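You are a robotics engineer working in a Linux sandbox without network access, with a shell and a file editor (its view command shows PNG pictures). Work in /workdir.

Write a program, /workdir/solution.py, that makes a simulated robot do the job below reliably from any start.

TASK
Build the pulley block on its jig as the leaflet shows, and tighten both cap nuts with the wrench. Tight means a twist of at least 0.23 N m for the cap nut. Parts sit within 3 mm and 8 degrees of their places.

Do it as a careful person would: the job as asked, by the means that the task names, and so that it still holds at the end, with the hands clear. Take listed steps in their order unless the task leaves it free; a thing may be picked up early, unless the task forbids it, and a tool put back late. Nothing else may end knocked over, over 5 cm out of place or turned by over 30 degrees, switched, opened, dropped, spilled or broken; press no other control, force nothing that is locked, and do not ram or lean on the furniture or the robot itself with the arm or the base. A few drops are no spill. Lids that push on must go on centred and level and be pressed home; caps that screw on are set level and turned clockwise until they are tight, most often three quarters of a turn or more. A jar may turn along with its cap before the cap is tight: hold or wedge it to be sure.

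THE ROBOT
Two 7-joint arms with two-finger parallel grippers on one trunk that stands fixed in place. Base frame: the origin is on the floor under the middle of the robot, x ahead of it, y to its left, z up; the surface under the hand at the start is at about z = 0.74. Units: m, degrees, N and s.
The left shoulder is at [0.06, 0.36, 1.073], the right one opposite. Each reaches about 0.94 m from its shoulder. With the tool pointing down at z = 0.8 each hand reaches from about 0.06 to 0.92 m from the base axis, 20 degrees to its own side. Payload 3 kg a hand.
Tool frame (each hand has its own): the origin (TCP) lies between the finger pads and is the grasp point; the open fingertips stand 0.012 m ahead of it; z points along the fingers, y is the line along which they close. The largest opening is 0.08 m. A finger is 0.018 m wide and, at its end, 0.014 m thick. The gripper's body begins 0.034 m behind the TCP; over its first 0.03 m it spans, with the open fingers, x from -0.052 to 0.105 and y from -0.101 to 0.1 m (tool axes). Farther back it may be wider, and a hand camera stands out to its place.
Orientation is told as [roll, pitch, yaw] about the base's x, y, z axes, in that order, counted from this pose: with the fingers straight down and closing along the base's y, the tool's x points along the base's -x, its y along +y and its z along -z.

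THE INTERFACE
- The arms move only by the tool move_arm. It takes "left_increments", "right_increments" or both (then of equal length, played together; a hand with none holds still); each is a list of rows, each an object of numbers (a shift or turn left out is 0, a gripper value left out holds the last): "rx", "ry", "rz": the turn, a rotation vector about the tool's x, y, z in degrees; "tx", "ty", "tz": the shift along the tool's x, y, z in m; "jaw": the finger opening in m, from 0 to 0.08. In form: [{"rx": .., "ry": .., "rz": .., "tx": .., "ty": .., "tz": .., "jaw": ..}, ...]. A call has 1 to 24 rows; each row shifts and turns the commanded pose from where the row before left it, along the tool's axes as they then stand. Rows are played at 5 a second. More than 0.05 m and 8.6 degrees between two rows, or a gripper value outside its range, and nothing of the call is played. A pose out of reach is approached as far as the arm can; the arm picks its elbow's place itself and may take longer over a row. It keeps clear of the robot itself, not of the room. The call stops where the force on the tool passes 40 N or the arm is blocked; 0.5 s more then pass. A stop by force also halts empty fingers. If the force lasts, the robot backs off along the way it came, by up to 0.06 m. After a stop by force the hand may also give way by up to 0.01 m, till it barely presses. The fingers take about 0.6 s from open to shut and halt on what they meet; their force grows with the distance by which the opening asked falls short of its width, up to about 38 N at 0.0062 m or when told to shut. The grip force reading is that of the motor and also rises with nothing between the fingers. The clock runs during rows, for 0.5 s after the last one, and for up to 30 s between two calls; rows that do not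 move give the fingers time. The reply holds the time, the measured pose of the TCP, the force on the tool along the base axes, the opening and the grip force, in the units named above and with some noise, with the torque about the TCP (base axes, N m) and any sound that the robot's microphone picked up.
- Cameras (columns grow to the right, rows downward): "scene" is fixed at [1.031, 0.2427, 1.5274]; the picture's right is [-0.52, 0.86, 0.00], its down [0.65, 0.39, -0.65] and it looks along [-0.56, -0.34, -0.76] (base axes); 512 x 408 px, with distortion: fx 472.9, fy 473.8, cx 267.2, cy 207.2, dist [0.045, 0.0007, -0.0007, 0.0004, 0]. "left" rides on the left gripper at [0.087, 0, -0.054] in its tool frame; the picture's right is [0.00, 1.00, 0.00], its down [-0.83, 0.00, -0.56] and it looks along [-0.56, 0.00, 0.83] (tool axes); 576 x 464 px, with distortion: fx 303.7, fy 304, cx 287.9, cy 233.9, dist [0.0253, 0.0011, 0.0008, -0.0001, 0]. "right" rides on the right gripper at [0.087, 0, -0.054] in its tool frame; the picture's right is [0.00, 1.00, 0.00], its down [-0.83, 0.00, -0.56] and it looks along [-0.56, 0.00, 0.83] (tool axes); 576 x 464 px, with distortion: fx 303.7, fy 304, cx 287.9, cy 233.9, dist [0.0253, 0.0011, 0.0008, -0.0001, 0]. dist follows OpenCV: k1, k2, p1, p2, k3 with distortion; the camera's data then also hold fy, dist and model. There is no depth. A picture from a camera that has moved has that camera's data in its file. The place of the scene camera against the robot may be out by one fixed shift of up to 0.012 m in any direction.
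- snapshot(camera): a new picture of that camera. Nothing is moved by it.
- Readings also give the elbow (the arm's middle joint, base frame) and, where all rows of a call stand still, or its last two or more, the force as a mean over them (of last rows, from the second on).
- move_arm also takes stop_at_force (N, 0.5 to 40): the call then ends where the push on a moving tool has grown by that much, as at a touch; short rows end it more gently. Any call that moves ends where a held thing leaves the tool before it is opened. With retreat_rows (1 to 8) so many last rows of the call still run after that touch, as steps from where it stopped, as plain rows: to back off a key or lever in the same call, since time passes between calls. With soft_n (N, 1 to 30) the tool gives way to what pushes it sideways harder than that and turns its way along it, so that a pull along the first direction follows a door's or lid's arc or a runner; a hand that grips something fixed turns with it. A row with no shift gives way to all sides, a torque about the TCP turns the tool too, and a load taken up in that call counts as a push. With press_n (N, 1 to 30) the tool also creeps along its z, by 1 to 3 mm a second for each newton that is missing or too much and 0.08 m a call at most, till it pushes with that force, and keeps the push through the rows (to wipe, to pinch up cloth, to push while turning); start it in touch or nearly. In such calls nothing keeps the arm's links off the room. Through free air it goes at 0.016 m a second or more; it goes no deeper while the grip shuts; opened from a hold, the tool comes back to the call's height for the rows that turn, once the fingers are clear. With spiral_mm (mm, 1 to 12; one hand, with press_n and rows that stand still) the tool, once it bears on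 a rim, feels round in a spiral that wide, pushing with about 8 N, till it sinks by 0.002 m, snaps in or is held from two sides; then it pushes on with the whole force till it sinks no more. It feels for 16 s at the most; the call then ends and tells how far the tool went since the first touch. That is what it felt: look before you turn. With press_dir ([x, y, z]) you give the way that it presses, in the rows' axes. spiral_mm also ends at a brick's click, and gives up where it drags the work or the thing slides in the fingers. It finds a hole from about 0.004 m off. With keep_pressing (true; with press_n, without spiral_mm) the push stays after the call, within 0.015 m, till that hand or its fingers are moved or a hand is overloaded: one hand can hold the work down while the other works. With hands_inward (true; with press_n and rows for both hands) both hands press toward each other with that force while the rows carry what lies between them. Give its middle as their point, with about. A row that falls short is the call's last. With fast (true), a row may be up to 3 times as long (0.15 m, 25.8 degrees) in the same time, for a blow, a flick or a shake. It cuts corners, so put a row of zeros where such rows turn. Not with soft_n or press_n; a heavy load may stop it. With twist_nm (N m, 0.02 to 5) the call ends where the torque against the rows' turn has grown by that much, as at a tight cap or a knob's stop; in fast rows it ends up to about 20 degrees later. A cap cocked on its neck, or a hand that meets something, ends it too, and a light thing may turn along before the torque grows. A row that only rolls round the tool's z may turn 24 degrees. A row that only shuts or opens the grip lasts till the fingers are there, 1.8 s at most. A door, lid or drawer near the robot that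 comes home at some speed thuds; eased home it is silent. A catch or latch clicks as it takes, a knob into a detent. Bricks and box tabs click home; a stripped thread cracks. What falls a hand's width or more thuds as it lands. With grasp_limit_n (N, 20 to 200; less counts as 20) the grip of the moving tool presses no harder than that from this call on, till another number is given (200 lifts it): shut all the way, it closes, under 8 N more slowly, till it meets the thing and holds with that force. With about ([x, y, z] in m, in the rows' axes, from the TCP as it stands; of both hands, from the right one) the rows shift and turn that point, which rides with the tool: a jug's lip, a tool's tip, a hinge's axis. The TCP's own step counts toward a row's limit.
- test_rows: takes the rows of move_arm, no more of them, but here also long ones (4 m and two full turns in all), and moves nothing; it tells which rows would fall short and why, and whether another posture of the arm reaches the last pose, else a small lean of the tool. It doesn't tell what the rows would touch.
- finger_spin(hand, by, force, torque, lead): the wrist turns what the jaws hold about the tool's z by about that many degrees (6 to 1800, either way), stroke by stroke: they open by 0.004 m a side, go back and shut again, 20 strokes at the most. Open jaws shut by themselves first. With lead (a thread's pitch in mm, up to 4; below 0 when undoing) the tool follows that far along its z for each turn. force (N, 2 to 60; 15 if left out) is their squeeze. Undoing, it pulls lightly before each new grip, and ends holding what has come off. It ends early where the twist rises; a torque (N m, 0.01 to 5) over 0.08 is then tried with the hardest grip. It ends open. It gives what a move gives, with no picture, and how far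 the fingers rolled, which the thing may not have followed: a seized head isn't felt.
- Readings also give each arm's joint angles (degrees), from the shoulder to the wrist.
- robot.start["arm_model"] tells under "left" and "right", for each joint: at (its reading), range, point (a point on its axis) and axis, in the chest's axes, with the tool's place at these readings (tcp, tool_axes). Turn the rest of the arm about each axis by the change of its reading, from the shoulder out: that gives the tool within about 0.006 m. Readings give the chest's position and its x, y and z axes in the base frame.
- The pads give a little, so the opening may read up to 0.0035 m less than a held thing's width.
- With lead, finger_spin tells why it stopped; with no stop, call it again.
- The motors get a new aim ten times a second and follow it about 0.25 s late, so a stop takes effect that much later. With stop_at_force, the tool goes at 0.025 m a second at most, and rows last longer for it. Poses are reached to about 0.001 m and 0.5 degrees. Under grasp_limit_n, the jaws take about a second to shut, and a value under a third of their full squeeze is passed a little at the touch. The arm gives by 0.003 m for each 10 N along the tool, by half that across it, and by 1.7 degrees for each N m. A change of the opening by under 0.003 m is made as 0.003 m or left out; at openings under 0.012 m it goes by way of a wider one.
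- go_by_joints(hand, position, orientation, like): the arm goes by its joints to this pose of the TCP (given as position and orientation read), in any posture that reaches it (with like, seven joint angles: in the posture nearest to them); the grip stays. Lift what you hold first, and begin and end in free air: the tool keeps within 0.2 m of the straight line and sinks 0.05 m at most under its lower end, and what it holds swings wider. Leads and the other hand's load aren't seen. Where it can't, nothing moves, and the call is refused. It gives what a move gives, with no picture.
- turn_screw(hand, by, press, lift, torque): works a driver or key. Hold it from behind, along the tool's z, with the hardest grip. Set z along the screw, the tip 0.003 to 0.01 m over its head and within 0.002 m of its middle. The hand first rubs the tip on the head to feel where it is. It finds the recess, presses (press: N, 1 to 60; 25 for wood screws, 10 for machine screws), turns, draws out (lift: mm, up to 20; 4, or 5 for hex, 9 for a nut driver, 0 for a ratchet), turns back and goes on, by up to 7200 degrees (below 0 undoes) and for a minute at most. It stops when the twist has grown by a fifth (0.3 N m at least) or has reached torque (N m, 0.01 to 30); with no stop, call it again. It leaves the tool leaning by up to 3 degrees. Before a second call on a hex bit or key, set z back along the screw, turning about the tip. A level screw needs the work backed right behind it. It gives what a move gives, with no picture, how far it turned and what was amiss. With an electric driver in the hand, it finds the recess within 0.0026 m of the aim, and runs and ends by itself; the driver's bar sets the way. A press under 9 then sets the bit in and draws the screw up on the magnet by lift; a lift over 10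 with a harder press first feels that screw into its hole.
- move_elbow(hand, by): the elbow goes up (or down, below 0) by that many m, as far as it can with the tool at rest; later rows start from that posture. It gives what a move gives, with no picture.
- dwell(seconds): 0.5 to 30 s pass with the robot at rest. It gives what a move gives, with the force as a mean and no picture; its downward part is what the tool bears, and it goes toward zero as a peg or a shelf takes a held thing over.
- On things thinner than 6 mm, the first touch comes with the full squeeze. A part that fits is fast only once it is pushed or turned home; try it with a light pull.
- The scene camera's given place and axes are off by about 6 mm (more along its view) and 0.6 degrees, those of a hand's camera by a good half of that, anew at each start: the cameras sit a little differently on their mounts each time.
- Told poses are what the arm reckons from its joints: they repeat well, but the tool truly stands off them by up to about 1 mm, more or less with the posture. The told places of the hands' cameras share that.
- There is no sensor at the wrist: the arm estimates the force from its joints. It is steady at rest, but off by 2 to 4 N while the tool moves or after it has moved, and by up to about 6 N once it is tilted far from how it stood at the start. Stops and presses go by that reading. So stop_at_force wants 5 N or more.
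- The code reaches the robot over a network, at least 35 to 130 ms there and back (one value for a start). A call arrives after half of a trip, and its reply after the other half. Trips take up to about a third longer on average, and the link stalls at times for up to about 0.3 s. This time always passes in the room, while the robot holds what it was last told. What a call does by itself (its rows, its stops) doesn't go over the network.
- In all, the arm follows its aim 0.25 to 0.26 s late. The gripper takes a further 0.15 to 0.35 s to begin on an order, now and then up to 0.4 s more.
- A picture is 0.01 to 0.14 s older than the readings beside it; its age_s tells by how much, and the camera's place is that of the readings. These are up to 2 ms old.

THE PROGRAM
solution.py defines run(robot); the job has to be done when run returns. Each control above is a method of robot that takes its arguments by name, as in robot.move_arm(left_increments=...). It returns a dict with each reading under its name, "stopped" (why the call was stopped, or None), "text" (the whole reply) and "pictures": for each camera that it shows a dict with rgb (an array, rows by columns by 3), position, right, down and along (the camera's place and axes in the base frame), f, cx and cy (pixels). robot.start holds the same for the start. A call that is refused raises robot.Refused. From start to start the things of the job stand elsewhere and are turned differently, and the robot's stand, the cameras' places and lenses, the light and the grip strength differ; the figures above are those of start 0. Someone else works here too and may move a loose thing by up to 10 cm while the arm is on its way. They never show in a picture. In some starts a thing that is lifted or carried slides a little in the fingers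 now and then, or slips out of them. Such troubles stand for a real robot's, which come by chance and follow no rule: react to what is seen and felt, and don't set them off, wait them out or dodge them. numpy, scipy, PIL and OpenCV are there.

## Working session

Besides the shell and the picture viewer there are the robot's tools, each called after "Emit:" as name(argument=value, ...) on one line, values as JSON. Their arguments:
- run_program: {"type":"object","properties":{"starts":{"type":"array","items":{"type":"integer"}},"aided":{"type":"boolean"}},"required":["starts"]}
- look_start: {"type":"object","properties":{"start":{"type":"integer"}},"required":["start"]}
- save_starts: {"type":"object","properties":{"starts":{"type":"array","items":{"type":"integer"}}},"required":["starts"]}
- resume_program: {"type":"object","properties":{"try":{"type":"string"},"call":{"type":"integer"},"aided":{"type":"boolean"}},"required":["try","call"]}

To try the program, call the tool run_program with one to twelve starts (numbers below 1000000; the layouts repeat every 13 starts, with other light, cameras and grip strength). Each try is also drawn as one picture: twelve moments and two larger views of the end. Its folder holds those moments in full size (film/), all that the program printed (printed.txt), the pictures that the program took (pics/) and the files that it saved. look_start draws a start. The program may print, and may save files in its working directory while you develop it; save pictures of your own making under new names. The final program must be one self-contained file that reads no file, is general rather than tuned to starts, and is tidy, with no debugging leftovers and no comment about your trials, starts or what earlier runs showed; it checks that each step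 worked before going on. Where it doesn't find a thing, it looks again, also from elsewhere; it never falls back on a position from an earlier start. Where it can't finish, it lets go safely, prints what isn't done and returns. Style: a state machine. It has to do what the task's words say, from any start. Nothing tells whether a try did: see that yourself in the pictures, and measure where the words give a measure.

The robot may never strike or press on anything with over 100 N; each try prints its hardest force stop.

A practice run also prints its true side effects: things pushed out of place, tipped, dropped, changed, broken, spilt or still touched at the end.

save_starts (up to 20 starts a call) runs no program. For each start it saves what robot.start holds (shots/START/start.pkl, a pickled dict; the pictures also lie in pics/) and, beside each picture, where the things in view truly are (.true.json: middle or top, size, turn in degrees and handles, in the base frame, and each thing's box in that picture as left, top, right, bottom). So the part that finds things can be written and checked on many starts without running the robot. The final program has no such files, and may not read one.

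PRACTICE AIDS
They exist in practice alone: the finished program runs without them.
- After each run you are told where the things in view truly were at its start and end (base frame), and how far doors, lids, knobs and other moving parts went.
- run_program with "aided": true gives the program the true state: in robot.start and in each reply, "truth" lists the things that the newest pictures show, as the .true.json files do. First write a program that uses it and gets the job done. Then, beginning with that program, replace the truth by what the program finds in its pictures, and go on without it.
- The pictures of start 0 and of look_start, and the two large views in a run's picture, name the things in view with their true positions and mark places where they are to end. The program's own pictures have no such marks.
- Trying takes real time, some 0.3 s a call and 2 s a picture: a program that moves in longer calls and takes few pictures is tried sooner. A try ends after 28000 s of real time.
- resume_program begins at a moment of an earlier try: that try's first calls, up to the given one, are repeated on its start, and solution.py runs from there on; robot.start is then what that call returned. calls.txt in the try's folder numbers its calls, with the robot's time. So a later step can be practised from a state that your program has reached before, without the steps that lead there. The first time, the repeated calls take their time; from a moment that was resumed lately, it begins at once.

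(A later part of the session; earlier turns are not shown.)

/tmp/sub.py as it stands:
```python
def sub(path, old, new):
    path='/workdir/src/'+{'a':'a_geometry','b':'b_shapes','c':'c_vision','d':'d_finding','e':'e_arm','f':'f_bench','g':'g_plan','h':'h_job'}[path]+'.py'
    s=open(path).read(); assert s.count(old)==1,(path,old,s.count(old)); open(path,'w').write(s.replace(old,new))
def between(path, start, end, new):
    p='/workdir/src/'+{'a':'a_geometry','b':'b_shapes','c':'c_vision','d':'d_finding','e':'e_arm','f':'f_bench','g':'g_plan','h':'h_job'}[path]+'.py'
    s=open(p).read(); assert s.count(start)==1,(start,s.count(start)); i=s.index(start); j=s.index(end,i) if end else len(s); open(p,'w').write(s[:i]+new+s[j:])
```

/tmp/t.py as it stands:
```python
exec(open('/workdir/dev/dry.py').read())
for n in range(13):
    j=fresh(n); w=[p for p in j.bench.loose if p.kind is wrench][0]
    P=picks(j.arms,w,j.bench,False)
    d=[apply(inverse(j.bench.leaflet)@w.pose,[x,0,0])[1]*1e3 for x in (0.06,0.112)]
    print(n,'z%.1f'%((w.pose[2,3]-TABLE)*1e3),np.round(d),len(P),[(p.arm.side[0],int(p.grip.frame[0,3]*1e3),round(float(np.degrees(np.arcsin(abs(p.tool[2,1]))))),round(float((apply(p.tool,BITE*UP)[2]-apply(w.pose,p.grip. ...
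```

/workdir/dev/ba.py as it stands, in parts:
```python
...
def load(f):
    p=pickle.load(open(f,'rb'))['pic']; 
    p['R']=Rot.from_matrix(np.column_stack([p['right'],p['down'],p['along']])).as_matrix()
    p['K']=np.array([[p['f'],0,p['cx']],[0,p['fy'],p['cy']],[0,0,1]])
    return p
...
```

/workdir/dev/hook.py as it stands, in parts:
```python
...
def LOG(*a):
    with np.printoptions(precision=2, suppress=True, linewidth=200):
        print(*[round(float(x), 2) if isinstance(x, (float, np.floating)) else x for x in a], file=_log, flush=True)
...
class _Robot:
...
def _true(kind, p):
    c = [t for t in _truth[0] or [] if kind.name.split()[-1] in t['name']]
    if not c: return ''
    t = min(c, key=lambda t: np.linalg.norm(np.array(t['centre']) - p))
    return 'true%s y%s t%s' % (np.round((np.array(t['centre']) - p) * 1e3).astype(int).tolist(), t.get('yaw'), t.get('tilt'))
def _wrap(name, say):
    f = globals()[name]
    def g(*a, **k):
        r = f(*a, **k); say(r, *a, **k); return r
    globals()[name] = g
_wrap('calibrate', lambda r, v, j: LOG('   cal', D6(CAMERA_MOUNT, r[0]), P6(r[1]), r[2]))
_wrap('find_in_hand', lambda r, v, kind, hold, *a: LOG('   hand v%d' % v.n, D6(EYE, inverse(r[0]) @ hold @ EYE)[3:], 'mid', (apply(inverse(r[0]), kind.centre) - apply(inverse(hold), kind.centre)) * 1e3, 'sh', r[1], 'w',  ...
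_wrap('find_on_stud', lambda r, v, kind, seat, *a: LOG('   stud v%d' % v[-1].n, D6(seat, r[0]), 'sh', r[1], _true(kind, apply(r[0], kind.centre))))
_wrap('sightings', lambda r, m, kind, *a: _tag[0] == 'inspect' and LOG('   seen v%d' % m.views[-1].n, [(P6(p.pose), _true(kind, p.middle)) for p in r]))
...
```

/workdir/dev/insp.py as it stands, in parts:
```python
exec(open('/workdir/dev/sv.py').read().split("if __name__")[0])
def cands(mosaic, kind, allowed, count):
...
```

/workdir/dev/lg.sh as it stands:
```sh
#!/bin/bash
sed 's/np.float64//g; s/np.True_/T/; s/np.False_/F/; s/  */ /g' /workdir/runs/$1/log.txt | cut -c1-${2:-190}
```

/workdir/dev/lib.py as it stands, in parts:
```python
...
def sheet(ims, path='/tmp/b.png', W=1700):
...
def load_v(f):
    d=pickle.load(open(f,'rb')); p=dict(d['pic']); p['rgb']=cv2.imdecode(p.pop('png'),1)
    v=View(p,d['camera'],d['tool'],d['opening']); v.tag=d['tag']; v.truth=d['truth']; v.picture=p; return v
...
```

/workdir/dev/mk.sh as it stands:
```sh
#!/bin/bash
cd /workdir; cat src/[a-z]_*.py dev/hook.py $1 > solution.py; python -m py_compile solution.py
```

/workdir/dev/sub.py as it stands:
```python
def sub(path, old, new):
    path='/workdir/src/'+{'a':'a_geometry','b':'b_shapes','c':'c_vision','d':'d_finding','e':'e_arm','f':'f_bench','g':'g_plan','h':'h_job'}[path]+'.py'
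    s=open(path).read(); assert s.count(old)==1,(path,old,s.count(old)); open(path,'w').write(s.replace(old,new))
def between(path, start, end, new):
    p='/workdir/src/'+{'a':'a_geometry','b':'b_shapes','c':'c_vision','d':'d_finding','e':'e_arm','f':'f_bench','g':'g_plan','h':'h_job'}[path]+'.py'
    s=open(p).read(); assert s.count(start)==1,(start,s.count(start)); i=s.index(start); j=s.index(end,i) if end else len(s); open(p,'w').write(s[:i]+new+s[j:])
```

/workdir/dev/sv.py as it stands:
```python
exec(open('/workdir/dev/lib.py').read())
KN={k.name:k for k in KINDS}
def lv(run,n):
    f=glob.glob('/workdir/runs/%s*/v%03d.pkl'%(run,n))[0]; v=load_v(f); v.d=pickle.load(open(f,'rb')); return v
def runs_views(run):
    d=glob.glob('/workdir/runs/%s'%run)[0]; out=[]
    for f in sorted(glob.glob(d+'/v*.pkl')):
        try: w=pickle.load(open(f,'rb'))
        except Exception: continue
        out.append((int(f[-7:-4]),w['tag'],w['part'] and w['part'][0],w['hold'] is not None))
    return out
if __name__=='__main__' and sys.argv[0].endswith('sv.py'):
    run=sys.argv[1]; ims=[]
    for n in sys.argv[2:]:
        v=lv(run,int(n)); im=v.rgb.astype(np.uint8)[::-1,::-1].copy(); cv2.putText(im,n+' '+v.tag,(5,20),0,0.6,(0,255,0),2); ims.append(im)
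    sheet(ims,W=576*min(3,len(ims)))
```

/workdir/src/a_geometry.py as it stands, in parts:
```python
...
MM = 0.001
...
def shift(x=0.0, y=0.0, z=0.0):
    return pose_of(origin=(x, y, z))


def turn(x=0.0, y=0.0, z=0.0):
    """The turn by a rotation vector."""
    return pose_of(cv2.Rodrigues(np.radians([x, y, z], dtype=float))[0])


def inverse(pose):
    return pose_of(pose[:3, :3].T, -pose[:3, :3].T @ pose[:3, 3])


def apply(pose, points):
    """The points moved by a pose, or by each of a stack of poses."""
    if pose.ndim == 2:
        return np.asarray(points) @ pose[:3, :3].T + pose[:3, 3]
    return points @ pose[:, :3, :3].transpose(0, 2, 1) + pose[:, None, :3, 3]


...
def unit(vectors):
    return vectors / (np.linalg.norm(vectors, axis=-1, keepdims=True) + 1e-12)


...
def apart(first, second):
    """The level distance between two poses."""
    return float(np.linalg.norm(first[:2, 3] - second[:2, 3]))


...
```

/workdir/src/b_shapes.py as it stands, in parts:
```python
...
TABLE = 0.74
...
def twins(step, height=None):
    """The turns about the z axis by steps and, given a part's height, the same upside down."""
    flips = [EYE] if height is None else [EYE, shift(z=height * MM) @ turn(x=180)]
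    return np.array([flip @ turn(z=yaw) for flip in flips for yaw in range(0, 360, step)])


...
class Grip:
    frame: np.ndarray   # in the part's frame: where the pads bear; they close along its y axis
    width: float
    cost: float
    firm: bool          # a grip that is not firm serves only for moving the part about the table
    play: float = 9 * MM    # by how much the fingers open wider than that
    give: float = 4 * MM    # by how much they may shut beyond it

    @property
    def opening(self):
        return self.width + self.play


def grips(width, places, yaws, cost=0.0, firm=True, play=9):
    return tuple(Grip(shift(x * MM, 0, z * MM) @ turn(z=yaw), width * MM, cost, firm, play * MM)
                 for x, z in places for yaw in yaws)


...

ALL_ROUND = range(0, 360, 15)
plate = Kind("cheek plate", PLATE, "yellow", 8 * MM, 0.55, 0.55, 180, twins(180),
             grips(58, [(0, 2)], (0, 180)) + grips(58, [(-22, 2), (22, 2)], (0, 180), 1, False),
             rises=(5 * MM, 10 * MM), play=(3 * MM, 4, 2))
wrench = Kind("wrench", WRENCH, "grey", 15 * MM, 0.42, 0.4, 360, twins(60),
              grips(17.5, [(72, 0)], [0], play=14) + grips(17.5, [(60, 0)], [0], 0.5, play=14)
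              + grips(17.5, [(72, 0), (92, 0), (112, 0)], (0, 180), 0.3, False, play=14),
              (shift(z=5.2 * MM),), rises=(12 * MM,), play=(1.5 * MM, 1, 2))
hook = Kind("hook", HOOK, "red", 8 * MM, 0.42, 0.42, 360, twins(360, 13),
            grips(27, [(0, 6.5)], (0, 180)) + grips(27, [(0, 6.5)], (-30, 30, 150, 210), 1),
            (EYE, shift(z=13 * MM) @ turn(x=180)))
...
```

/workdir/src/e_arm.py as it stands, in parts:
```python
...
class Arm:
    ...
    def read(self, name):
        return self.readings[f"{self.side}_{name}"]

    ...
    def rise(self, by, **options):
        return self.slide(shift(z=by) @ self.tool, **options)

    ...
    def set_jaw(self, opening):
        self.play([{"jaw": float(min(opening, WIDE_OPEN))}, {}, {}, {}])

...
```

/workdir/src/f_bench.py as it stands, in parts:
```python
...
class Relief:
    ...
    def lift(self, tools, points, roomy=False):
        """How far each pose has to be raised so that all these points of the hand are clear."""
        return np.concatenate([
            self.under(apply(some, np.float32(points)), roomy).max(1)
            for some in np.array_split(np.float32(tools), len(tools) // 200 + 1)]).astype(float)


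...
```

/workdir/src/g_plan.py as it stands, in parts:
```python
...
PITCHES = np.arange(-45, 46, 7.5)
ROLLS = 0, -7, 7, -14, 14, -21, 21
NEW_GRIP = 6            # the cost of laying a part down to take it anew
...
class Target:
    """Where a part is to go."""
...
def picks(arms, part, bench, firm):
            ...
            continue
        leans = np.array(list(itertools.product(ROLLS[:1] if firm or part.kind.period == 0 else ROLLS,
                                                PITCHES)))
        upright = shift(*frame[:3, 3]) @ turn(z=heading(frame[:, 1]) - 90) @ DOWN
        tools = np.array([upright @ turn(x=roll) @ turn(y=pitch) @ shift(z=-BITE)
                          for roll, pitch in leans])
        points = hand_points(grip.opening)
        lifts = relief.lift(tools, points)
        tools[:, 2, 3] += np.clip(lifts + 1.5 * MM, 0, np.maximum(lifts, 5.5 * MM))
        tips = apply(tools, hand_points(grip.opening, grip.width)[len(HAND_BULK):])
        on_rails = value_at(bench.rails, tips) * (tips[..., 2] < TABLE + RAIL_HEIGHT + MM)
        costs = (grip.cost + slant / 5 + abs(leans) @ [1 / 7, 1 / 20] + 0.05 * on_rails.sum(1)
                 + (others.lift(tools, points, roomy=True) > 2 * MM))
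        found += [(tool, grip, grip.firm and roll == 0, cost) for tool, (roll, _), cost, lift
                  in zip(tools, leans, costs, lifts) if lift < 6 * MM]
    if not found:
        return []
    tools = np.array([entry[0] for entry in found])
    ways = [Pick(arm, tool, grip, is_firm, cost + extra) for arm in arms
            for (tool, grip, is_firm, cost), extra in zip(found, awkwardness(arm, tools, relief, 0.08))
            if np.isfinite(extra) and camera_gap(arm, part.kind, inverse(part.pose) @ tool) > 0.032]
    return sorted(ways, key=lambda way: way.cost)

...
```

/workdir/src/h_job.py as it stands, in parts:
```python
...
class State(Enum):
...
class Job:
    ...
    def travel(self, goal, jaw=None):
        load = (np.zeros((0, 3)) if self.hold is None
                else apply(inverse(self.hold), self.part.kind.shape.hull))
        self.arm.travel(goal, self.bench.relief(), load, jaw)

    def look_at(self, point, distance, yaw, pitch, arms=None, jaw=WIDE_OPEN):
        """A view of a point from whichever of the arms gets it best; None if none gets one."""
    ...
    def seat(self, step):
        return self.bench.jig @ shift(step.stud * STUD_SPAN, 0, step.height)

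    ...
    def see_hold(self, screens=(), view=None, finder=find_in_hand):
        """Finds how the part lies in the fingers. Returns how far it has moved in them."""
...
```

```bash
cd /workdir && cat > /tmp/e.py <<'E'
exec(open('/workdir/dev/sub.py').read())
sub('b','''    give: float = 4 * MM    # by how much they may shut beyond it
''','''    give: float = 4 * MM    # by how much they may shut beyond it
    slack: float = 6 * MM   # how much higher the pads may bear, where the hand can't go lower
''')
sub('b','''def grips(width, places, yaws, cost=0.0, firm=True, play=9):
    return tuple(Grip(shift(x * MM, 0, z * MM) @ turn(z=yaw), width * MM, cost, firm, play * MM)
''','''def grips(width, places, yaws, cost=0.0, firm=True, **more):
    return tuple(Grip(shift(x * MM, 0, z * MM) @ turn(z=yaw), width * MM, cost, firm, **more)
''')
sub('b','''              grips(17.5, [(72, 0)], [0], play=14) + grips(17.5, [(60, 0)], [0], 0.5, play=14)
              + grips(17.5, [(72, 0), (92, 0), (112, 0)], (0, 180), 0.3, False, play=14),
''','''              grips(17.5, [(72, 0)], [0], **HANDLE) + grips(17.5, [(60, 0)], [0], 1, **HANDLE)
              + grips(17.5, [(72, 0), (92, 0), (112, 0)], (0, 180), 0.3, False, **HANDLE),
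''')
sub('b','''ALL_ROUND = range(0, 360, 15)
''','''ALL_ROUND = range(0, 360, 15)
HANDLE = {"play": 14 * MM, "slack": 2 * MM}
''')
sub('g','np.maximum(lifts, 5.5 * MM))','np.maximum(lifts, grip.slack - 0.5 * MM))')
sub('g','if lift < 6 * MM]','if lift < grip.slack]')
sub('g','ROLLS = 0, -7, 7, -14, 14, -21, 21','ROLLS = 0, -6, 6, -11, 11, -15, 15, -18, 18, -22, 22')
E
python /tmp/e.py; python /tmp/t.py;  (python dev/dry.py 13 14 15 16 17 18 19 > /tmp/d1.txt 2>&1 & python dev/dry.py 20 21 22 23 24 25 21 21 > /tmp/d2.txt 2>&1; wait); cut -c1-400 /tmp/d1.txt /tmp/d2.txt
```

```text
0 z15.0 [-43. -39.] 69 [('l', 112, 0, 0.0, 1.2), ('l', 112, 0, 0.0, 1.2), ('l', 112, 6, 0.0, 2.0), ('l', 112, 6, 0.0, 2.0), ('l', 112, 6, 0.0, 2.0)]
1 z15.3 [-86. -89.] 444 [('l', 112, 0, 0.0, 0.7), ('l', 112, 0, 0.0, 0.7), ('l', 92, 0, 0.0, 0.7), ('l', 92, 0, 0.0, 0.7), ('l', 72, 0, 0.0, 0.9)]
2 z15.4 [-92. -98.] 586 [('l', 112, 0, 0.0, 0.6), ('l', 112, 0, 0.0, 0.6), ('l', 92, 0, 0.0, 0.6), ('l', 92, 0, 0.0, 0.6), ('l', 72, 0, 0.0, 0.7)]
3 z15.9 [-73. -79.] 398 [('l', 92, 6, 0.0, 1.3), ('l', 92, 6, 0.0, 1.3), ('l', 72, 6, 0.0, 1.4), ('l', 112, 6, 0.0, 1.4), ('l', 112, 6, 0.0, 1.4)]
4 z15.3 [-60. -61.] 113 [('r', 112, 11, 0.0, 2.3), ('r', 112, 11, 0.0, 2.3), ('r', 92, 11, 0.0, 2.4), ('r', 92, 11, 0.0, 2.5), ('r', 112, 6, 1.5, 2.5)]
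5 z15.1 [-91. -96.] 397 [('l', 92, 0, 0.0, 0.6), ('l', 92, 0, 0.0, 0.6), ('l', 112, 0, 0.0, 0.7), ('l', 112, 0, 0.0, 0.7), ('l', 72, 0, 0.0, 0.7)]
6 z15.9 [-58. -61.] 173 [('l', 92, 11, 0.0, 2.1), ('l', 92, 11, 0.0, 2.1), ('r', 92, 11, 0.0, 2.1), ('r', 92, 11, 0.0, 2.1), ('l', 112, 11, 0.0, 2.2)]
7 z15.2 [-58. -62.] 159 [('l', 112, 11, 0.0, 2.0), ('l', 112, 11, 0.0, 2.0), ('l', 92, 11, 0.0, 2.0), ('l', 92, 11, 0.0, 2.0), ('l', 112, 6, 1.9, 2.3)]
8 z15.1 [-42. -41.] 12 [('l', 72, 18, 1.5, 3.9), ('l', 92, 18, 1.5, 4.0), ('l', 92, 18, 1.5, 4.0), ('l', 72, 18, 1.5, 4.2), ('l', 72, 18, 1.5, 4.2)]
9 z15.6 [-85. -87.] 423 [('l', 92, 0, 0.0, 0.6), ('l', 92, 0, 0.0, 0.6), ('l', 112, 0, 0.0, 0.7), ('l', 112, 0, 0.0, 0.7), ('l', 72, 0, 0.0, 0.7)]
10 z15.0 [ -92. -101.] 564 [('l', 112, 0, 0.0, 0.7), ('r', 112, 0, 0.0, 0.7), ('l', 112, 0, 0.0, 0.7), ('r', 112, 0, 0.0, 0.7), ('l', 92, 0, 0.0, 0.7)]
11 z15.2 [-71. -75.] 169 [('r', 112, 6, 0.0, 1.8), ('r', 112, 6, 0.0, 1.9), ('r', 92, 6, 0.0, 2.0), ('r', 112, 0, 0.4, 2.0), ('r', 112, 0, 0.4, 2.0)]
12 z14.4 [-70. -69.] 41 [('l', 92, 6, 1.5, 2.5), ('l', 92, 6, 1.5, 2.5), ('r', 92, 6, 1.5, 2.7), ('r', 92, 6, 1.5, 2.7), ('l', 72, 6, 1.3, 2.8)]
13 ench l8 c1.1x112 LAY(425,-13,y-135,t0) ench r0 c2.8x72 fit c0.0 y-178 s48 fit c0.0 y32 s48 back t21 +1 OK 2s
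14 ench r0 c3.6x72 fit c0.0 y-164 s48 fit c0.0 y35 s48 back t1 +0 OK 2s
15 ench l0 c0.5x72 fit c0.0 y-129 s48 fit c0.0 y43 s48 back t0 +0 OK 1s
16 ench l0 c2.3x72 fit c0.2 y-176 s48 fit c0.0 y49 s48 back t6 +0 OK 1s
17 ench r11 c3.0x112 LAY(672,-259,y-59,t0) ench r0 c1.3x72 fit c0.0 y-177 s48 fit c0.0 y170 s48 back t14 +0 OK 2s
18 ench r0 c3.4x72 fit c0.0 y150 s48 fit c0.0 y41 s48 back t0 +0 OK 2s
19 ench l11 c2.1x92 LAY(619,92,y29,t0) ench l0 c1.2x72 fit c0.0 y-156 s48 fit c0.0 y50 s48 back t14 +0 OK 2s
20 ench l11 c2.0x112 LAY(520,7,y-149,t0) ench l0 c0.4x92 LAY(770,56,y165,t0) ench r0 c1.9x72 fit c0.0 y-178 s48 fit c0.0 y32 s48 back t15 +0 OK 4s
21 ench l18 c3.9x72 LAY(549,15,y14,t0) ench r0 c2.2x72 fit c0.0 y-175 s48 fit c0.0 y11 s48 back t22 +1 OK 2s
22 ench r0 c3.4x72 fit c0.0 y142 s48 fit c0.0 y9 s48 back t1 +0 OK 2s
23 ench l15 c6.6x60 fit c0.8 y-165 s48 fit c0.9 y59 s48 back t6 +0 OK 5s
24 ench r8 c6.5x72 fit c2.1 y168 s36 fit c0.4 y-167 s48 fit c0.4 y168 s48 back t5 +0 OK 1s
25 ench l6 c2.6x92 LAY(759,233,y-90,t0) ench l0 c1.2x72 fit c0.0 y-155 s48 fit c0.0 y57 s48 back t11 +1 OK 1s
21 ench l18 c3.9x72 LAY(549,83,y-14,t0) ench r0 c2.2x72 fit c0.0 y179 s48 fit c0.0 y18 s48 back t22 +0 OK 2s
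21 ench l18 c3.9x72 LAY(773,60,y180,t0) ench r0 c2.3x72 fit c0.0 y154 s48 fit c0.0 y40 s48 back t22 +1 OK 2s
```

```bash
cd /workdir && cat > /tmp/e.py <<'E'
exec(open('/workdir/dev/sub.py').read())
sub('b','''    slack: float = 6 * MM   # how much higher the pads may bear, where the hand can't go lower''','''    slack: float = 5.5 * MM     # how much higher they still hold well''')
sub('b','''"slack": 2 * MM}''','''"slack": 1.5 * MM}''')
sub('g','np.maximum(lifts, grip.slack - 0.5 * MM))','np.maximum(lifts, grip.slack))')
sub('g','if lift < grip.slack]','if lift < 6 * MM]')
sub('g','''                 + (others.lift(tools, points, roomy=True) > 2 * MM))''','''                 + (others.lift(tools, points, roomy=True) > 2 * MM) + 2 * np.maximum(lifts - grip.slack, 0) / MM)''')
E
python /tmp/e.py; for r in 023_start0 023_start4 023_start5 023_start8; do echo "== $r"; cat runs/$r/printed.txt | cut -c1-200 | head -8; grep -n -B3 -A2 "left the tool\|leaves\|EXC" runs/$r/log.txt | sed 's/np.float64//g; s/  */ /g' | cut -c1-170 | head -40; done
```

```text
== 023_start0
Not done: tightening the nut over the hook
Not done: tightening the nut over the sheaves
Not done: the wrench back in its place
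== 023_start4
the sleeve on its stud: stopped in row 17 (right hand): the held thing left the tool; the commanded pose is now the measured one
Not done: the sleeve on its stud
Not done: the first sheave on the sleeve
Not done: the disc on the sleeve
Not done: the second sheave on the sleeve
Not done: the first collar on its stud
Not done: the hook on its stud
Not done: the second collar on its stud
12- feel short 0.26 (805.3 -212.5 29.8 y-74.9 t179.7) [ 0.7 -0.2 -0.1]
13- hand v21 [-0.28 -0.23 -0.06] mid [-0.03 0.06 0.04] sh 0.62 w 17.3 true[0, 0, 0] y34.0 t0
14-MOUNT sleeve call 57 t148 v22
15: ! 58 move_arm [] stopped in row 17 (right hand): the held thing left the tool
16: EXC Hindered('stopped in row 17 (right hand): the held thing left the tool; the commanded pose is now the measured one') 
17-RECOVER sleeve call 58 t152 v22
18-SURVEY sleeve call 60 t156 v22
== 023_start5
the sleeve on its stud: stopped in row 5 (right hand): the held thing left the tool; the commanded pose is now the measured one
the second collar on its stud: stopped in row 5 (right hand): the held thing left the tool; the commanded pose is now the measured one
the cheek plate on both studs: stopped in row 19 (right hand): the held thing left the tool; the commanded pose is now the measured one
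Not done: tightening the nut over the sheaves
Not done: the wrench back in its place
22- feel short -0.83 (415.5 -77.3 28.7 y149.9 t179.8) [-2.1 1.3 1.5]
23- hand v27 [ 0. -0.18 -0.02] mid [-0.04 0.07 0.02] sh 0.59 w 17.4 true[0, -1, 0] y80.0 t0
24-MOUNT sleeve call 76 t195 v28
25: ! 77 move_arm [] stopped in row 5 (right hand): the held thing left the tool
26: EXC Hindered('stopped in row 5 (right hand): the held thing left the tool; the commanded pose is now the measured one') 
27-RECOVER sleeve call 77 t197 v28
28-SURVEY sleeve call 79 t201 v28
--
122- feel short 0.23 (833.0 -99.8 14.3 y-150.1 t172.3) [-0.8 -0.4 2. ]
123- hand v113 [ 0.06 0.14 -0.04] mid [0.01 0.03 0.08] sh 0.53 w 20.2 true[1, -1, 1] y176.0 t0
124-MOUNT collar call 334 t816 v114
125: ! 335 move_arm [] stopped in row 5 (right hand): the held thing left the tool
126: EXC Hindered('stopped in row 5 (right hand): the held thing left the tool; the commanded pose is now the measured one') 
127-RECOVER collar call 335 t818 v114
128-SURVEY collar call 337 t821 v114
--
148- feel short 0.4 (329.9 73.7 13.4 y-178.9 t179.6) [-0.6 -0.2 3.3]
149- hand v135 [ 0.66 -0.03 0.1 ] mid [-0.29 0.06 -0.06] sh 0.83 w 56.6 true[1, 0, 0] y-179.0 t13
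150-MOUNT cheek plate call 399 t969 v136
151: ! 400 move_arm [] stopped in row 19 (right hand): the held thing left the tool
152: EXC Hindered('stopped in row 19 (right hand): the held thing left the tool; the commanded pose is now the measured one') 
153-RECOVER cheek plate call 400 t974 v136
154-SURVEY cheek plate call 402 t978 v136
== 023_start8
the first collar on its stud: stopped in row 12 (right hand): the held thing left the tool; the commanded pose is now the measured one
a cap nut over the sheaves: stopped in row 11 (left hand): the held thing left the tool; the commanded pose is now the measured one
a cap nut over the sheaves: stopped in row 4 (left hand): the held thing left the tool; the commanded pose is now the measured one
Not done: tightening the nut over the hook
Not done: tightening the nut over the sheaves
Not done: the wrench back in its place
69- feel short 0.5 (558.4 -53.8 13.5 y134.9 t179.8) [-0.5 1.3 0.9]
70- hand v68 [0.02 0.19 0. ] mid [-0.01 -0.1 -0.03] sh 0.49 w 20.4 true[1, -1, 0] y104.0 t0
71-MOUNT collar call 207 t478 v69
72: ! 208 move_arm [] stopped in row 12 (right hand): the held thing left the tool
73: EXC Hindered('stopped in row 12 (right hand): the held thing left the tool; the commanded pose is now the measured one') 
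74-RECOVER collar call 208 t482 v69
75-SURVEY collar call 210 t486 v69
--
169- feel short 0.55 (642.3 -18.9 16.4 y-150.0 t135.4) [ 0.6 -1.5 -2.7]
170- hand v167 [ 0.04 -0.01 -0.15] mid [-0. -0.07 0.02] sh 0.53 w 18.5 true[0, 0, 0] y43.0 t90
171-MOUNT cap nut call 490 t1194 v168
172: ! 491 move_arm [] stopped in row 11 (left hand): the held thing left the tool
173: EXC Hindered('stopped in row 11 (left hand): the held thing left the tool; the commanded pose is now the measured one') 
174-RECOVER cap nut call 491 t1197 v168
175-SURVEY cap nut call 493 t1201 v168
--
182- feel short 0.28 (700.6 -44.9 15.2 y-145.4 t165.2) [ 0.9 -0.2 -4.3]
183- hand v180 [-0.3 0.18 -0.01] mid [ 0.01 -0.18 0.25] sh 0.64 w 18.9 true[0, 1, 0] y-56.0 t90
184-STAGE cap nut call 526 t1300 v181
185: ! 528 move_arm [] stopped in row 4 (left hand): the held thing left the tool
186: EXC Hindered('stopped in row 4 (left hand): the held thing left the tool; the commanded pose is now the measured one') 
187-RECOVER cap nut call 528 t1308 v181
188-SURVEY cap nut call 530 t1312 v181
```

```bash
cd /workdir && python - <<'E'
s=open('dev/hook.py').read()
a=s.index("_wrap('find_in_hand'"); b=s.index("_wrap('find_on_stud'")
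line=s[a:b]
s=s[:a]+line+line.replace("'find_in_hand'","'find_pivoted'").replace("   hand v","   pivot v")+"Job.see_hold.__defaults__ = Job.see_hold.__defaults__[:-1] + (find_in_hand,)\n"+s[b:]
open('dev/hook.py','w').write(s)
E
cat > dev/x2.py <<'E'


class Dropper(Job):
    """Mounts some parts, then lets the next ones fall near the jig and looks at them."""
    def choose(s):
        if not hasattr(s, 'keep'):
            s.R = np.random.default_rng(int(s.bench.jig[0, 3] * 1e6))
            x = round(s.bench.jig[0, 3], 2); s.keep = KEEP(s.bench.jig); s.drops = 0; LOG('keep', s.keep)
        if s.drops >= (6 if s.keep < 4 else 4): return State.FINISH
        return Job.choose(s)
    def is_hemmed_in(s, part): return False
    def targets(s, step): return [s.target(step)]
    def target(s, step): return Target(s.bench.jig @ shift(0, -0.0, 0.09) @ twins(15), 0.05) if step.kind is wrench else Job.target(s, step)
    def carry(s):
        if len(s.bench.mounted) < s.keep: return Job.carry(s)
        step = s.steps[0]; kind = s.part.kind
        here = s.arm.tool @ inverse(s.hold); mid = apply(here, kind.centre); seat = s.seat(step)[:3, 3]
        w = unit((mid - seat) * [1, 1, 0]); w = turn(z=s.R.uniform(-30, 30))[:3, :3] @ w
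        aim = seat + w * s.R.uniform(0.008, 0.05); aim[2] = TABLE + 0.095 + mid[2] - apply(here, kind.shape.hull)[:, 2].min()
        s.travel(shift(*(aim - mid)) @ s.arm.tool)
        s.hold = None; s.arm.set_jaw(0.08); s.arm.rise(0.03)
        _tag[0] = 'search'; s.part.pose = shift(*aim)
        for yaw in (-60, 10, 80, 150): s.look_at(np.r_[aim[:2], TABLE + 0.03], 0.19 + 0.5 * kind.reach, yaw, 10)
        LOG('DROP', kind.name, 'v%d' % _n[0], aim * 1e3, _true(kind, aim))
        s.drops += 1
        k = s.steps.pop(0).kind; s.tries.clear()
        s.steps = [t for t in s.steps if t.kind is not k]
        return State.CHOOSE
def KEEP(jig):
    own = [_pk.load(open('/workdir/dev/bench%d.pkl' % n, 'rb'))['jig'] for n in range(13)]
    n = int(np.argmin([np.linalg.norm(o - jig) for o in own]))
    return {1: 0, 2: 1, 5: 4, 9: 7, 11: 0, 12: 3}.get(n, 0)
def run(robot):
    Dropper(_Robot(robot)).run()
E
bash dev/mk.sh dev/x2.py; python - <<'E'
import pickle,numpy as np
for n in range(13):
    j=pickle.load(open('/workdir/dev/bench%d.pkl'%n,'rb'))['jig']; print(n,j[:2,3].round(3),round(np.degrees(np.arctan2(j[1,0],j[0,0]))))
E
```

```text
0 [ 0.64 -0.13] -180
1 [ 0.64 -0.13] -180
2 [ 0.64 -0.03] 180
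3 [0.59  0.018] 180
4 [ 0.78 -0.11] -90
5 [ 0.64  -0.129] -180
6 [0.591 0.019] -180
7 [ 0.64 -0.08] 180
8 [ 0.639 -0.129] 180
9 [ 0.64 -0.13] -180
10 [0.74 0.02] -180
11 [ 0.781 -0.111] -90
12 [0.59 0.02] -180
```

```bash
cd /workdir && python - <<'E'
s=open('dev/x2.py').read()
s=s.replace("KEEP(s.bench.jig)","KEEP(s.bench)").replace("def KEEP(jig)","def KEEP(b)")
s=s.replace("['jig'] for n in range(13)]","['parts'] for n in range(13)]")
s=s.replace("np.linalg.norm(o - jig) for o in own","sum(min([apart(p.pose, q) for k, q in o if k == p.kind.name] + [0.1]) for p in b.loose) for o in own")
open('dev/x2.py','w').write(s)
E
bash dev/mk.sh dev/x2.py
```

```text
(no output)
```

Emit:
run_program(starts=[1,2,9,12], aided=true)

```text
start 1: the program ran to its end; ended at 601 s after 244 calls; force stops 0; side effects: none; picture: runs/024_start1/film.png
truly, at the start (base frame, m): long axle sleeve middle [0.875, -0.053, 0.758], turned -159.0 degrees; nylon sheave middle [0.749, 0.01, 0.748], turned -25.0 degrees; short collar middle [0.545, -0.227, 0.746], turned 81.0 degrees; nylon sheave middle [0.627, -0.055, 0.748], turned 159.0 degrees; short collar middle [0.675, -0.233, 0.746], turned -40.0 degrees; divider disc middle [0.502, 0.0, 0.748], turned 175.0 degrees; cheek plate middle [0.34, 0.035, 0.752], turned 180.0 degrees; lifting hook middle [0.414, -0.098, 0.747], turned -162.0 degrees; cap nut middle [0.547, 0.092, 0.748], turned -121.0 degrees; cap nut middle [0.572, 0.044, 0.748], turned -176.0 degrees; leaflet middle [0.506, -0.37, 0.873], turned -177.0 degrees; wrench middle [0.385, -0.19, 0.755], turned -180.0 degrees
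truly, at the end (base frame, m): long axle sleeve middle [0.706, -0.106, 0.766], turned -159.0 degrees; nylon sheave middle [0.703, 0.053, 0.748], turned -65.0 degrees; short collar middle [0.545, -0.227, 0.746], turned 81.0 degrees; nylon sheave middle [0.657, 0.024, 0.748], turned 55.0 degrees; short collar middle [0.624, -0.146, 0.77], turned -40.0 degrees; divider disc middle [0.559, -0.052, 0.741], turned -136.0 degrees; cheek plate middle [0.62, -0.016, 0.744], turned 140.0 degrees; lifting hook middle [0.56, -0.078, 0.753], turned -139.0 degrees; cap nut middle [0.547, 0.092, 0.748], turned -121.0 degrees; cap nut middle [0.572, 0.044, 0.748], turned -176.0 degrees; leaflet middle [0.506, -0.37, 0.873], turned -177.0 degrees
the disc on the sleeve: stopped in row 11 (right hand): the held thing left the tool; the commanded pose is now the measured one
Not done: a cap nut over the sheaves
Not done: a cap nut over the hook
Not done: tightening the nut over the hook
Not done: tightening the nut over the sheaves
Not done: the wrench back in its place

start 2: the program ran to its end; ended at 675 s after 289 calls; force stops 0; side effects: none; picture: runs/024_start2/film.png
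truly, at the start (base frame, m): long axle sleeve middle [0.884, 0.157, 0.758], turned -106.0 degrees; nylon sheave middle [0.854, -0.052, 0.748], turned 88.0 degrees; short collar middle [0.802, 0.072, 0.746], turned 101.0 degrees; nylon sheave middle [0.697, 0.101, 0.748], turned -105.0 degrees; short collar middle [0.662, 0.18, 0.746], turned -130.0 degrees; divider disc middle [0.477, 0.042, 0.741], turned -172.0 degrees; cheek plate middle [0.34, 0.135, 0.752], turned 180.0 degrees; lifting hook middle [0.293, 0.019, 0.747], turned -105.0 degrees; cap nut middle [0.369, -0.024, 0.748], turned -24.0 degrees; cap nut middle [0.541, 0.17, 0.748], turned -88.0 degrees; leaflet middle [0.507, -0.271, 0.873], turned -174.0 degrees; wrench middle [0.385, -0.09, 0.755], turned -180.0 degrees; red dripper middle [0.92, 0.07, 0.754], turned 180.0 degrees
truly, at the end (base frame, m): long axle sleeve middle [0.676, -0.03, 0.782], turned 118.0 degrees; nylon sheave middle [0.854, -0.052, 0.748], turned 88.0 degrees; short collar middle [0.618, -0.043, 0.77], turned 80.0 degrees; nylon sheave middle [0.702, 0.063, 0.748], turned 71.0 degrees; short collar middle [0.662, 0.18, 0.746], turned -130.0 degrees; divider disc middle [0.649, 0.009, 0.758], turned 170.0 degrees; cheek plate middle [0.607, 0.056, 0.742], turned -173.0 degrees; lifting hook middle [0.439, -0.04, 0.747], turned -32.0 degrees; cap nut middle [0.369, -0.024, 0.748], turned -24.0 degrees; cap nut middle [0.798, 0.025, 0.749], turned 155.0 degrees
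Not done: tightening the nut over the hook
Not done: tightening the nut over the sheaves
Not done: the wrench back in its place

start 9: the program ran to its end; ended at 822 s after 365 calls; force stops 0; side effects: none; picture: runs/024_start9/film.png
truly, at the start (base frame, m): long axle sleeve middle [0.747, -0.154, 0.758], turned -1.0 degrees; nylon sheave middle [0.712, -0.037, 0.748], turned -111.0 degrees; short collar middle [0.81, 0.04, 0.746], turned -110.0 degrees; nylon sheave middle [0.817, -0.093, 0.748], turned 71.0 degrees; short collar middle [0.726, 0.081, 0.746], turned 134.0 degrees; divider disc middle [0.506, 0.07, 0.748], turned -178.0 degrees; cheek plate middle [0.339, -0.054, 0.742], turned -171.0 degrees; lifting hook middle [0.49, -0.088, 0.747], turned -22.0 degrees; cap nut middle [0.32, -0.128, 0.748], turned 150.0 degrees; cap nut middle [0.602, 0.028, 0.748], turned 12.0 degrees; leaflet middle [0.584, -0.365, 0.873], turned -178.0 degrees; ignition lead boot middle [0.565, -0.563, 0.747], turned 180.0 degrees; ignition lead boot middle [0.625, -0.563, 0.747], turned 180.0 degrees; wrench middle [0.385, -0.19, 0.755], turned -180.0 degrees
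truly, at the end (base frame, m): long axle sleeve middle [0.676, -0.131, 0.782], turned -15.0 degrees; nylon sheave middle [0.676, -0.13, 0.772], turned 69.0 degrees; short collar middle [0.604, -0.13, 0.796], turned 147.0 degrees; nylon sheave middle [0.676, -0.13, 0.792], turned 57.0 degrees; short collar middle [0.604, -0.13, 0.77], turned 45.0 degrees; divider disc middle [0.676, -0.13, 0.782], turned 77.0 degrees; cheek plate middle [0.6, -0.073, 0.748], turned -175.0 degrees; lifting hook middle [0.566, -0.128, 0.781], turned -179.0 degrees; cap nut middle [0.32, -0.128, 0.748], turned 150.0 degrees; cap nut middle [0.561, -0.02, 0.749], turned 30.0 degrees
a cap nut over the sheaves: the hand fell short of its goal
a cap nut over the sheaves: the hand fell short of its goal
a cap nut over the sheaves: the hand fell short of its goal
a cap nut over the sheaves: the hand fell short of its goal
a cap nut over the sheaves: the hand fell short of its goal
a cap nut over the sheaves: the hand fell short of its goal
a cap nut over the sheaves: the hand fell short of its goal
a cap nut over the sheaves: the hand fell short of its goal
a cap nut over the sheaves: the hand fell short of its goal
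Not done: a cap nut over the sheaves
Not done: a cap nut over the hook
Not done: tightening the nut over the hook
Not done: tightening the nut over the sheaves
Not done: the wrench back in its place

start 12: the program ran to its end; ended at 804 s after 355 calls; force stops 0; side effects: none; picture: runs/024_start12/film.png
truly, at the start (base frame, m): long axle sleeve middle [0.709, -0.033, 0.758], turned -6.0 degrees; nylon sheave middle [0.742, 0.046, 0.748], turned -168.0 degrees; short collar middle [0.835, 0.005, 0.746], turned 101.0 degrees; nylon sheave middle [0.527, 0.129, 0.748], turned 179.0 degrees; short collar middle [0.672, 0.123, 0.746], turned 87.0 degrees; divider disc middle [0.414, 0.185, 0.751], turned -179.0 degrees; cheek plate middle [0.289, 0.221, 0.749], turned 177.0 degrees; lifting hook middle [0.321, 0.072, 0.747], turned 110.0 degrees; cap nut middle [0.737, 0.182, 0.748], turned 69.0 degrees; cap nut middle [0.533, 0.221, 0.748], turned -102.0 degrees; leaflet middle [0.487, -0.208, 0.873], turned 179.0 degrees; red dripper middle [0.87, 0.12, 0.754], turned 180.0 degrees; blue dripper middle [0.92, 0.2, 0.754], turned 180.0 degrees; wrench middle [0.335, -0.04, 0.755], turned -180.0 degrees
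truly, at the end (base frame, m): long axle sleeve middle [0.626, 0.02, 0.782], turned 179.0 degrees; nylon sheave middle [0.725, 0.061, 0.748], turned 32.0 degrees; short collar middle [0.835, 0.005, 0.746], turned 101.0 degrees; nylon sheave middle [0.626, 0.02, 0.772], turned 89.0 degrees; short collar middle [0.577, 0.108, 0.746], turned -58.0 degrees; divider disc middle [0.626, 0.02, 0.782], turned 167.0 degrees; cheek plate middle [0.555, 0.1, 0.753], turned -159.0 degrees; lifting hook middle [0.511, -0.037, 0.75], turned 132.0 degrees; cap nut middle [0.706, 0.162, 0.749], turned -38.0 degrees; cap nut middle [0.533, 0.221, 0.748], turned -102.0 degrees
The pulley block is built and both nuts are tight.
```

```bash
cd /workdir; grep DROP runs/024*/log.txt | sed 's/np.float64//g; s/  */ /g'; cat > /tmp/t.py <<'E'
exec(open('/workdir/dev/sv.py').read())
import re
ims=[]
for d in sorted(glob.glob('/workdir/runs/024*')):
    for l in open(d+'/log.txt'):
        if l.startswith('DROP'):
            n=int(re.search(r' v(\d+)',l)[1]); v=lv(d.split('/')[-1]+'/../'+d.split('/')[-1],n-3) if 0 else load_v(d+'/v%03d.pkl'%(n-3))
            im=cv2.resize(v.rgb.astype(np.uint8)[::-1,::-1],None,fx=.58,fy=.58,interpolation=cv2.INTER_AREA); cv2.putText(im,d[-2:]+' '+l.split(' v')[0][5:]+' %d'%n,(5,18),0,0.55,(0,255,0),2); ims.append(im)
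sheet(ims,W=ims[0].shape[1]*5)
E
python /tmp/t.py; bash dev/lg.sh 024_start9 | tail -22
```

```text
runs/024_start1/log.txt:DROP sleeve v26 [ 705.49 -106.3 853.28] true[1, 0, -87] y-159.0 t0
runs/024_start1/log.txt:DROP sheave v35 [ 667.52 -117.82 843.32] true[-25, 114, -95] y73.0 t0
runs/024_start1/log.txt:DROP disc v57 [685.48 -94.2 836.62] true[-126, 42, -96] y-136.0 t0
runs/024_start1/log.txt:DROP collar v66 [ 623.63 -146.75 840.37] true[0, 1, -70] y-40.0 t0
runs/024_start1/log.txt:DROP hook v75 [ 562.22 -114.72 841.58] true[-1, 34, -89] y-142.0 t11
runs/024_start1/log.txt:DROP cheek plate v84 [ 619.7 -111.72 837.15] true[0, 96, -93] y140.0 t177
runs/024_start12/log.txt:DROP sheave v61 [657.08 33.37 843.31] true[-31, -13, -71] y89.0 t0
runs/024_start12/log.txt:DROP collar v70 [582.2 49. 840.35] true[3, 48, -94] y-83.0 t180
runs/024_start12/log.txt:DROP hook v79 [545.65 23.93 841.58] true[-37, -59, -92] y129.0 t12
runs/024_start12/log.txt:DROP cheek plate v88 [577.23 29.83 843.99] true[-22, 70, -91] y-159.0 t176
runs/024_start12/log.txt:DROP cap nut v97 [634.4 28.93 843.55] true[72, 133, -95] y-38.0 t90
runs/024_start12/log.txt:DROP wrench v106 [544.86 12.56 840.9 ] true[-12, -42, -85] y178.0 t176
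runs/024_start2/log.txt:DROP sheave v35 [679.92 -6.69 843.29] true[18, 67, -95] y75.0 t180
runs/024_start2/log.txt:DROP disc v44 [648.3 -3.82 836.53] true[0, 0, -72] y-172.0 t0
runs/024_start2/log.txt:DROP collar v64 [629.28 -30.95 840.36] true[-11, -12, -70] y80.0 t0
runs/024_start2/log.txt:DROP hook v73 [571.06 -32.73 841.64] true[-132, -7, -95] y-32.0 t180
runs/024_start2/log.txt:DROP cheek plate v82 [602.14 -23.97 837.09] true[5, 79, -95] y-174.0 t180
runs/024_start2/log.txt:DROP cap nut v91 [671.97 -4.27 843.57] true[126, 29, -95] y155.0 t90
runs/024_start9/log.txt:DROP cheek plate v104 [ 627.28 -121.37 837.2 ] true[-27, 48, -89] y-175.0 t11
 feel short -0.45 (605.1 29.4 15.4 y-167.0 t135.1) [-1.6 1. 0.7]
 hand v108 [-0.01 -0.21 -0.17] mid [0.06 0.03 0.71] sh 0.44 w 18.7 true[1, 0, 0] y125.0 t90
 ! 338 move_arm [] left hand out of reach, approached as far as the arm can: row 8 (row 8: the arm is stretched; short by 0.029 m and 0.0 degrees)
RECOVER cap nut call 338 t777 v109
 ! 340 move_arm [] left hand out of reach, approached as far as the arm can: row 3 (row 3: the arm is stretched; short by 0.016 m and 0.0 degrees)
RECOVER cap nut call 340 t780 v109
 ! 342 move_arm [] left hand out of reach, approached as far as the arm can: row 2 (row 2: the arm is stretched; short by 0.007 m and 0.0 degrees)
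RECOVER cap nut call 342 t783 v109
 ! 344 move_arm [] left hand out of reach, approached as far as the arm can: row 2 (row 2: the arm is stretched; short by 0.007 m and 0.0 degrees)
RECOVER cap nut call 344 t786 v109
 ! 346 move_arm [] left hand out of reach, approached as far as the arm can: row 2 (row 2: the arm is stretched; short by 0.008 m and 0.0 degrees)
RECOVER cap nut call 346 t788 v109
 ! 348 move_arm [] left hand out of reach, approached as far as the arm can: row 2 (row 2: the arm is stretched; short by 0.007 m and 0.0 degrees)
RECOVER cap nut call 348 t791 v109
 ! 350 move_arm [] left hand out of reach, approached as far as the arm can: row 2 (row 2: the arm is stretched; short by 0.008 m and 0.0 degrees)
RECOVER cap nut call 350 t794 v109
 ! 352 move_arm [] left hand out of reach, approached as far as the arm can: row 2 (row 2: the arm is stretched; short by 0.008 m and 0.0 degrees)
RECOVER cap nut call 352 t796 v109
 ! 354 move_arm [] left hand out of reach, approached as far as the arm can: row 2 (row 2: the arm is stretched; short by 0.009 m and 0.0 degrees)
FINISH cap nut call 354 t799 v109
 hand v109 [-0.1 -0.12 0.23] mid [0.01 0.04 0.14] sh 0.51 w 18.7 true[0, 1, 1] y-81.0 t90
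 feel short 0.49 (563.7 -17.7 15.0 y-149.1 t134.8) [-2.4 0.1 3.4]
```

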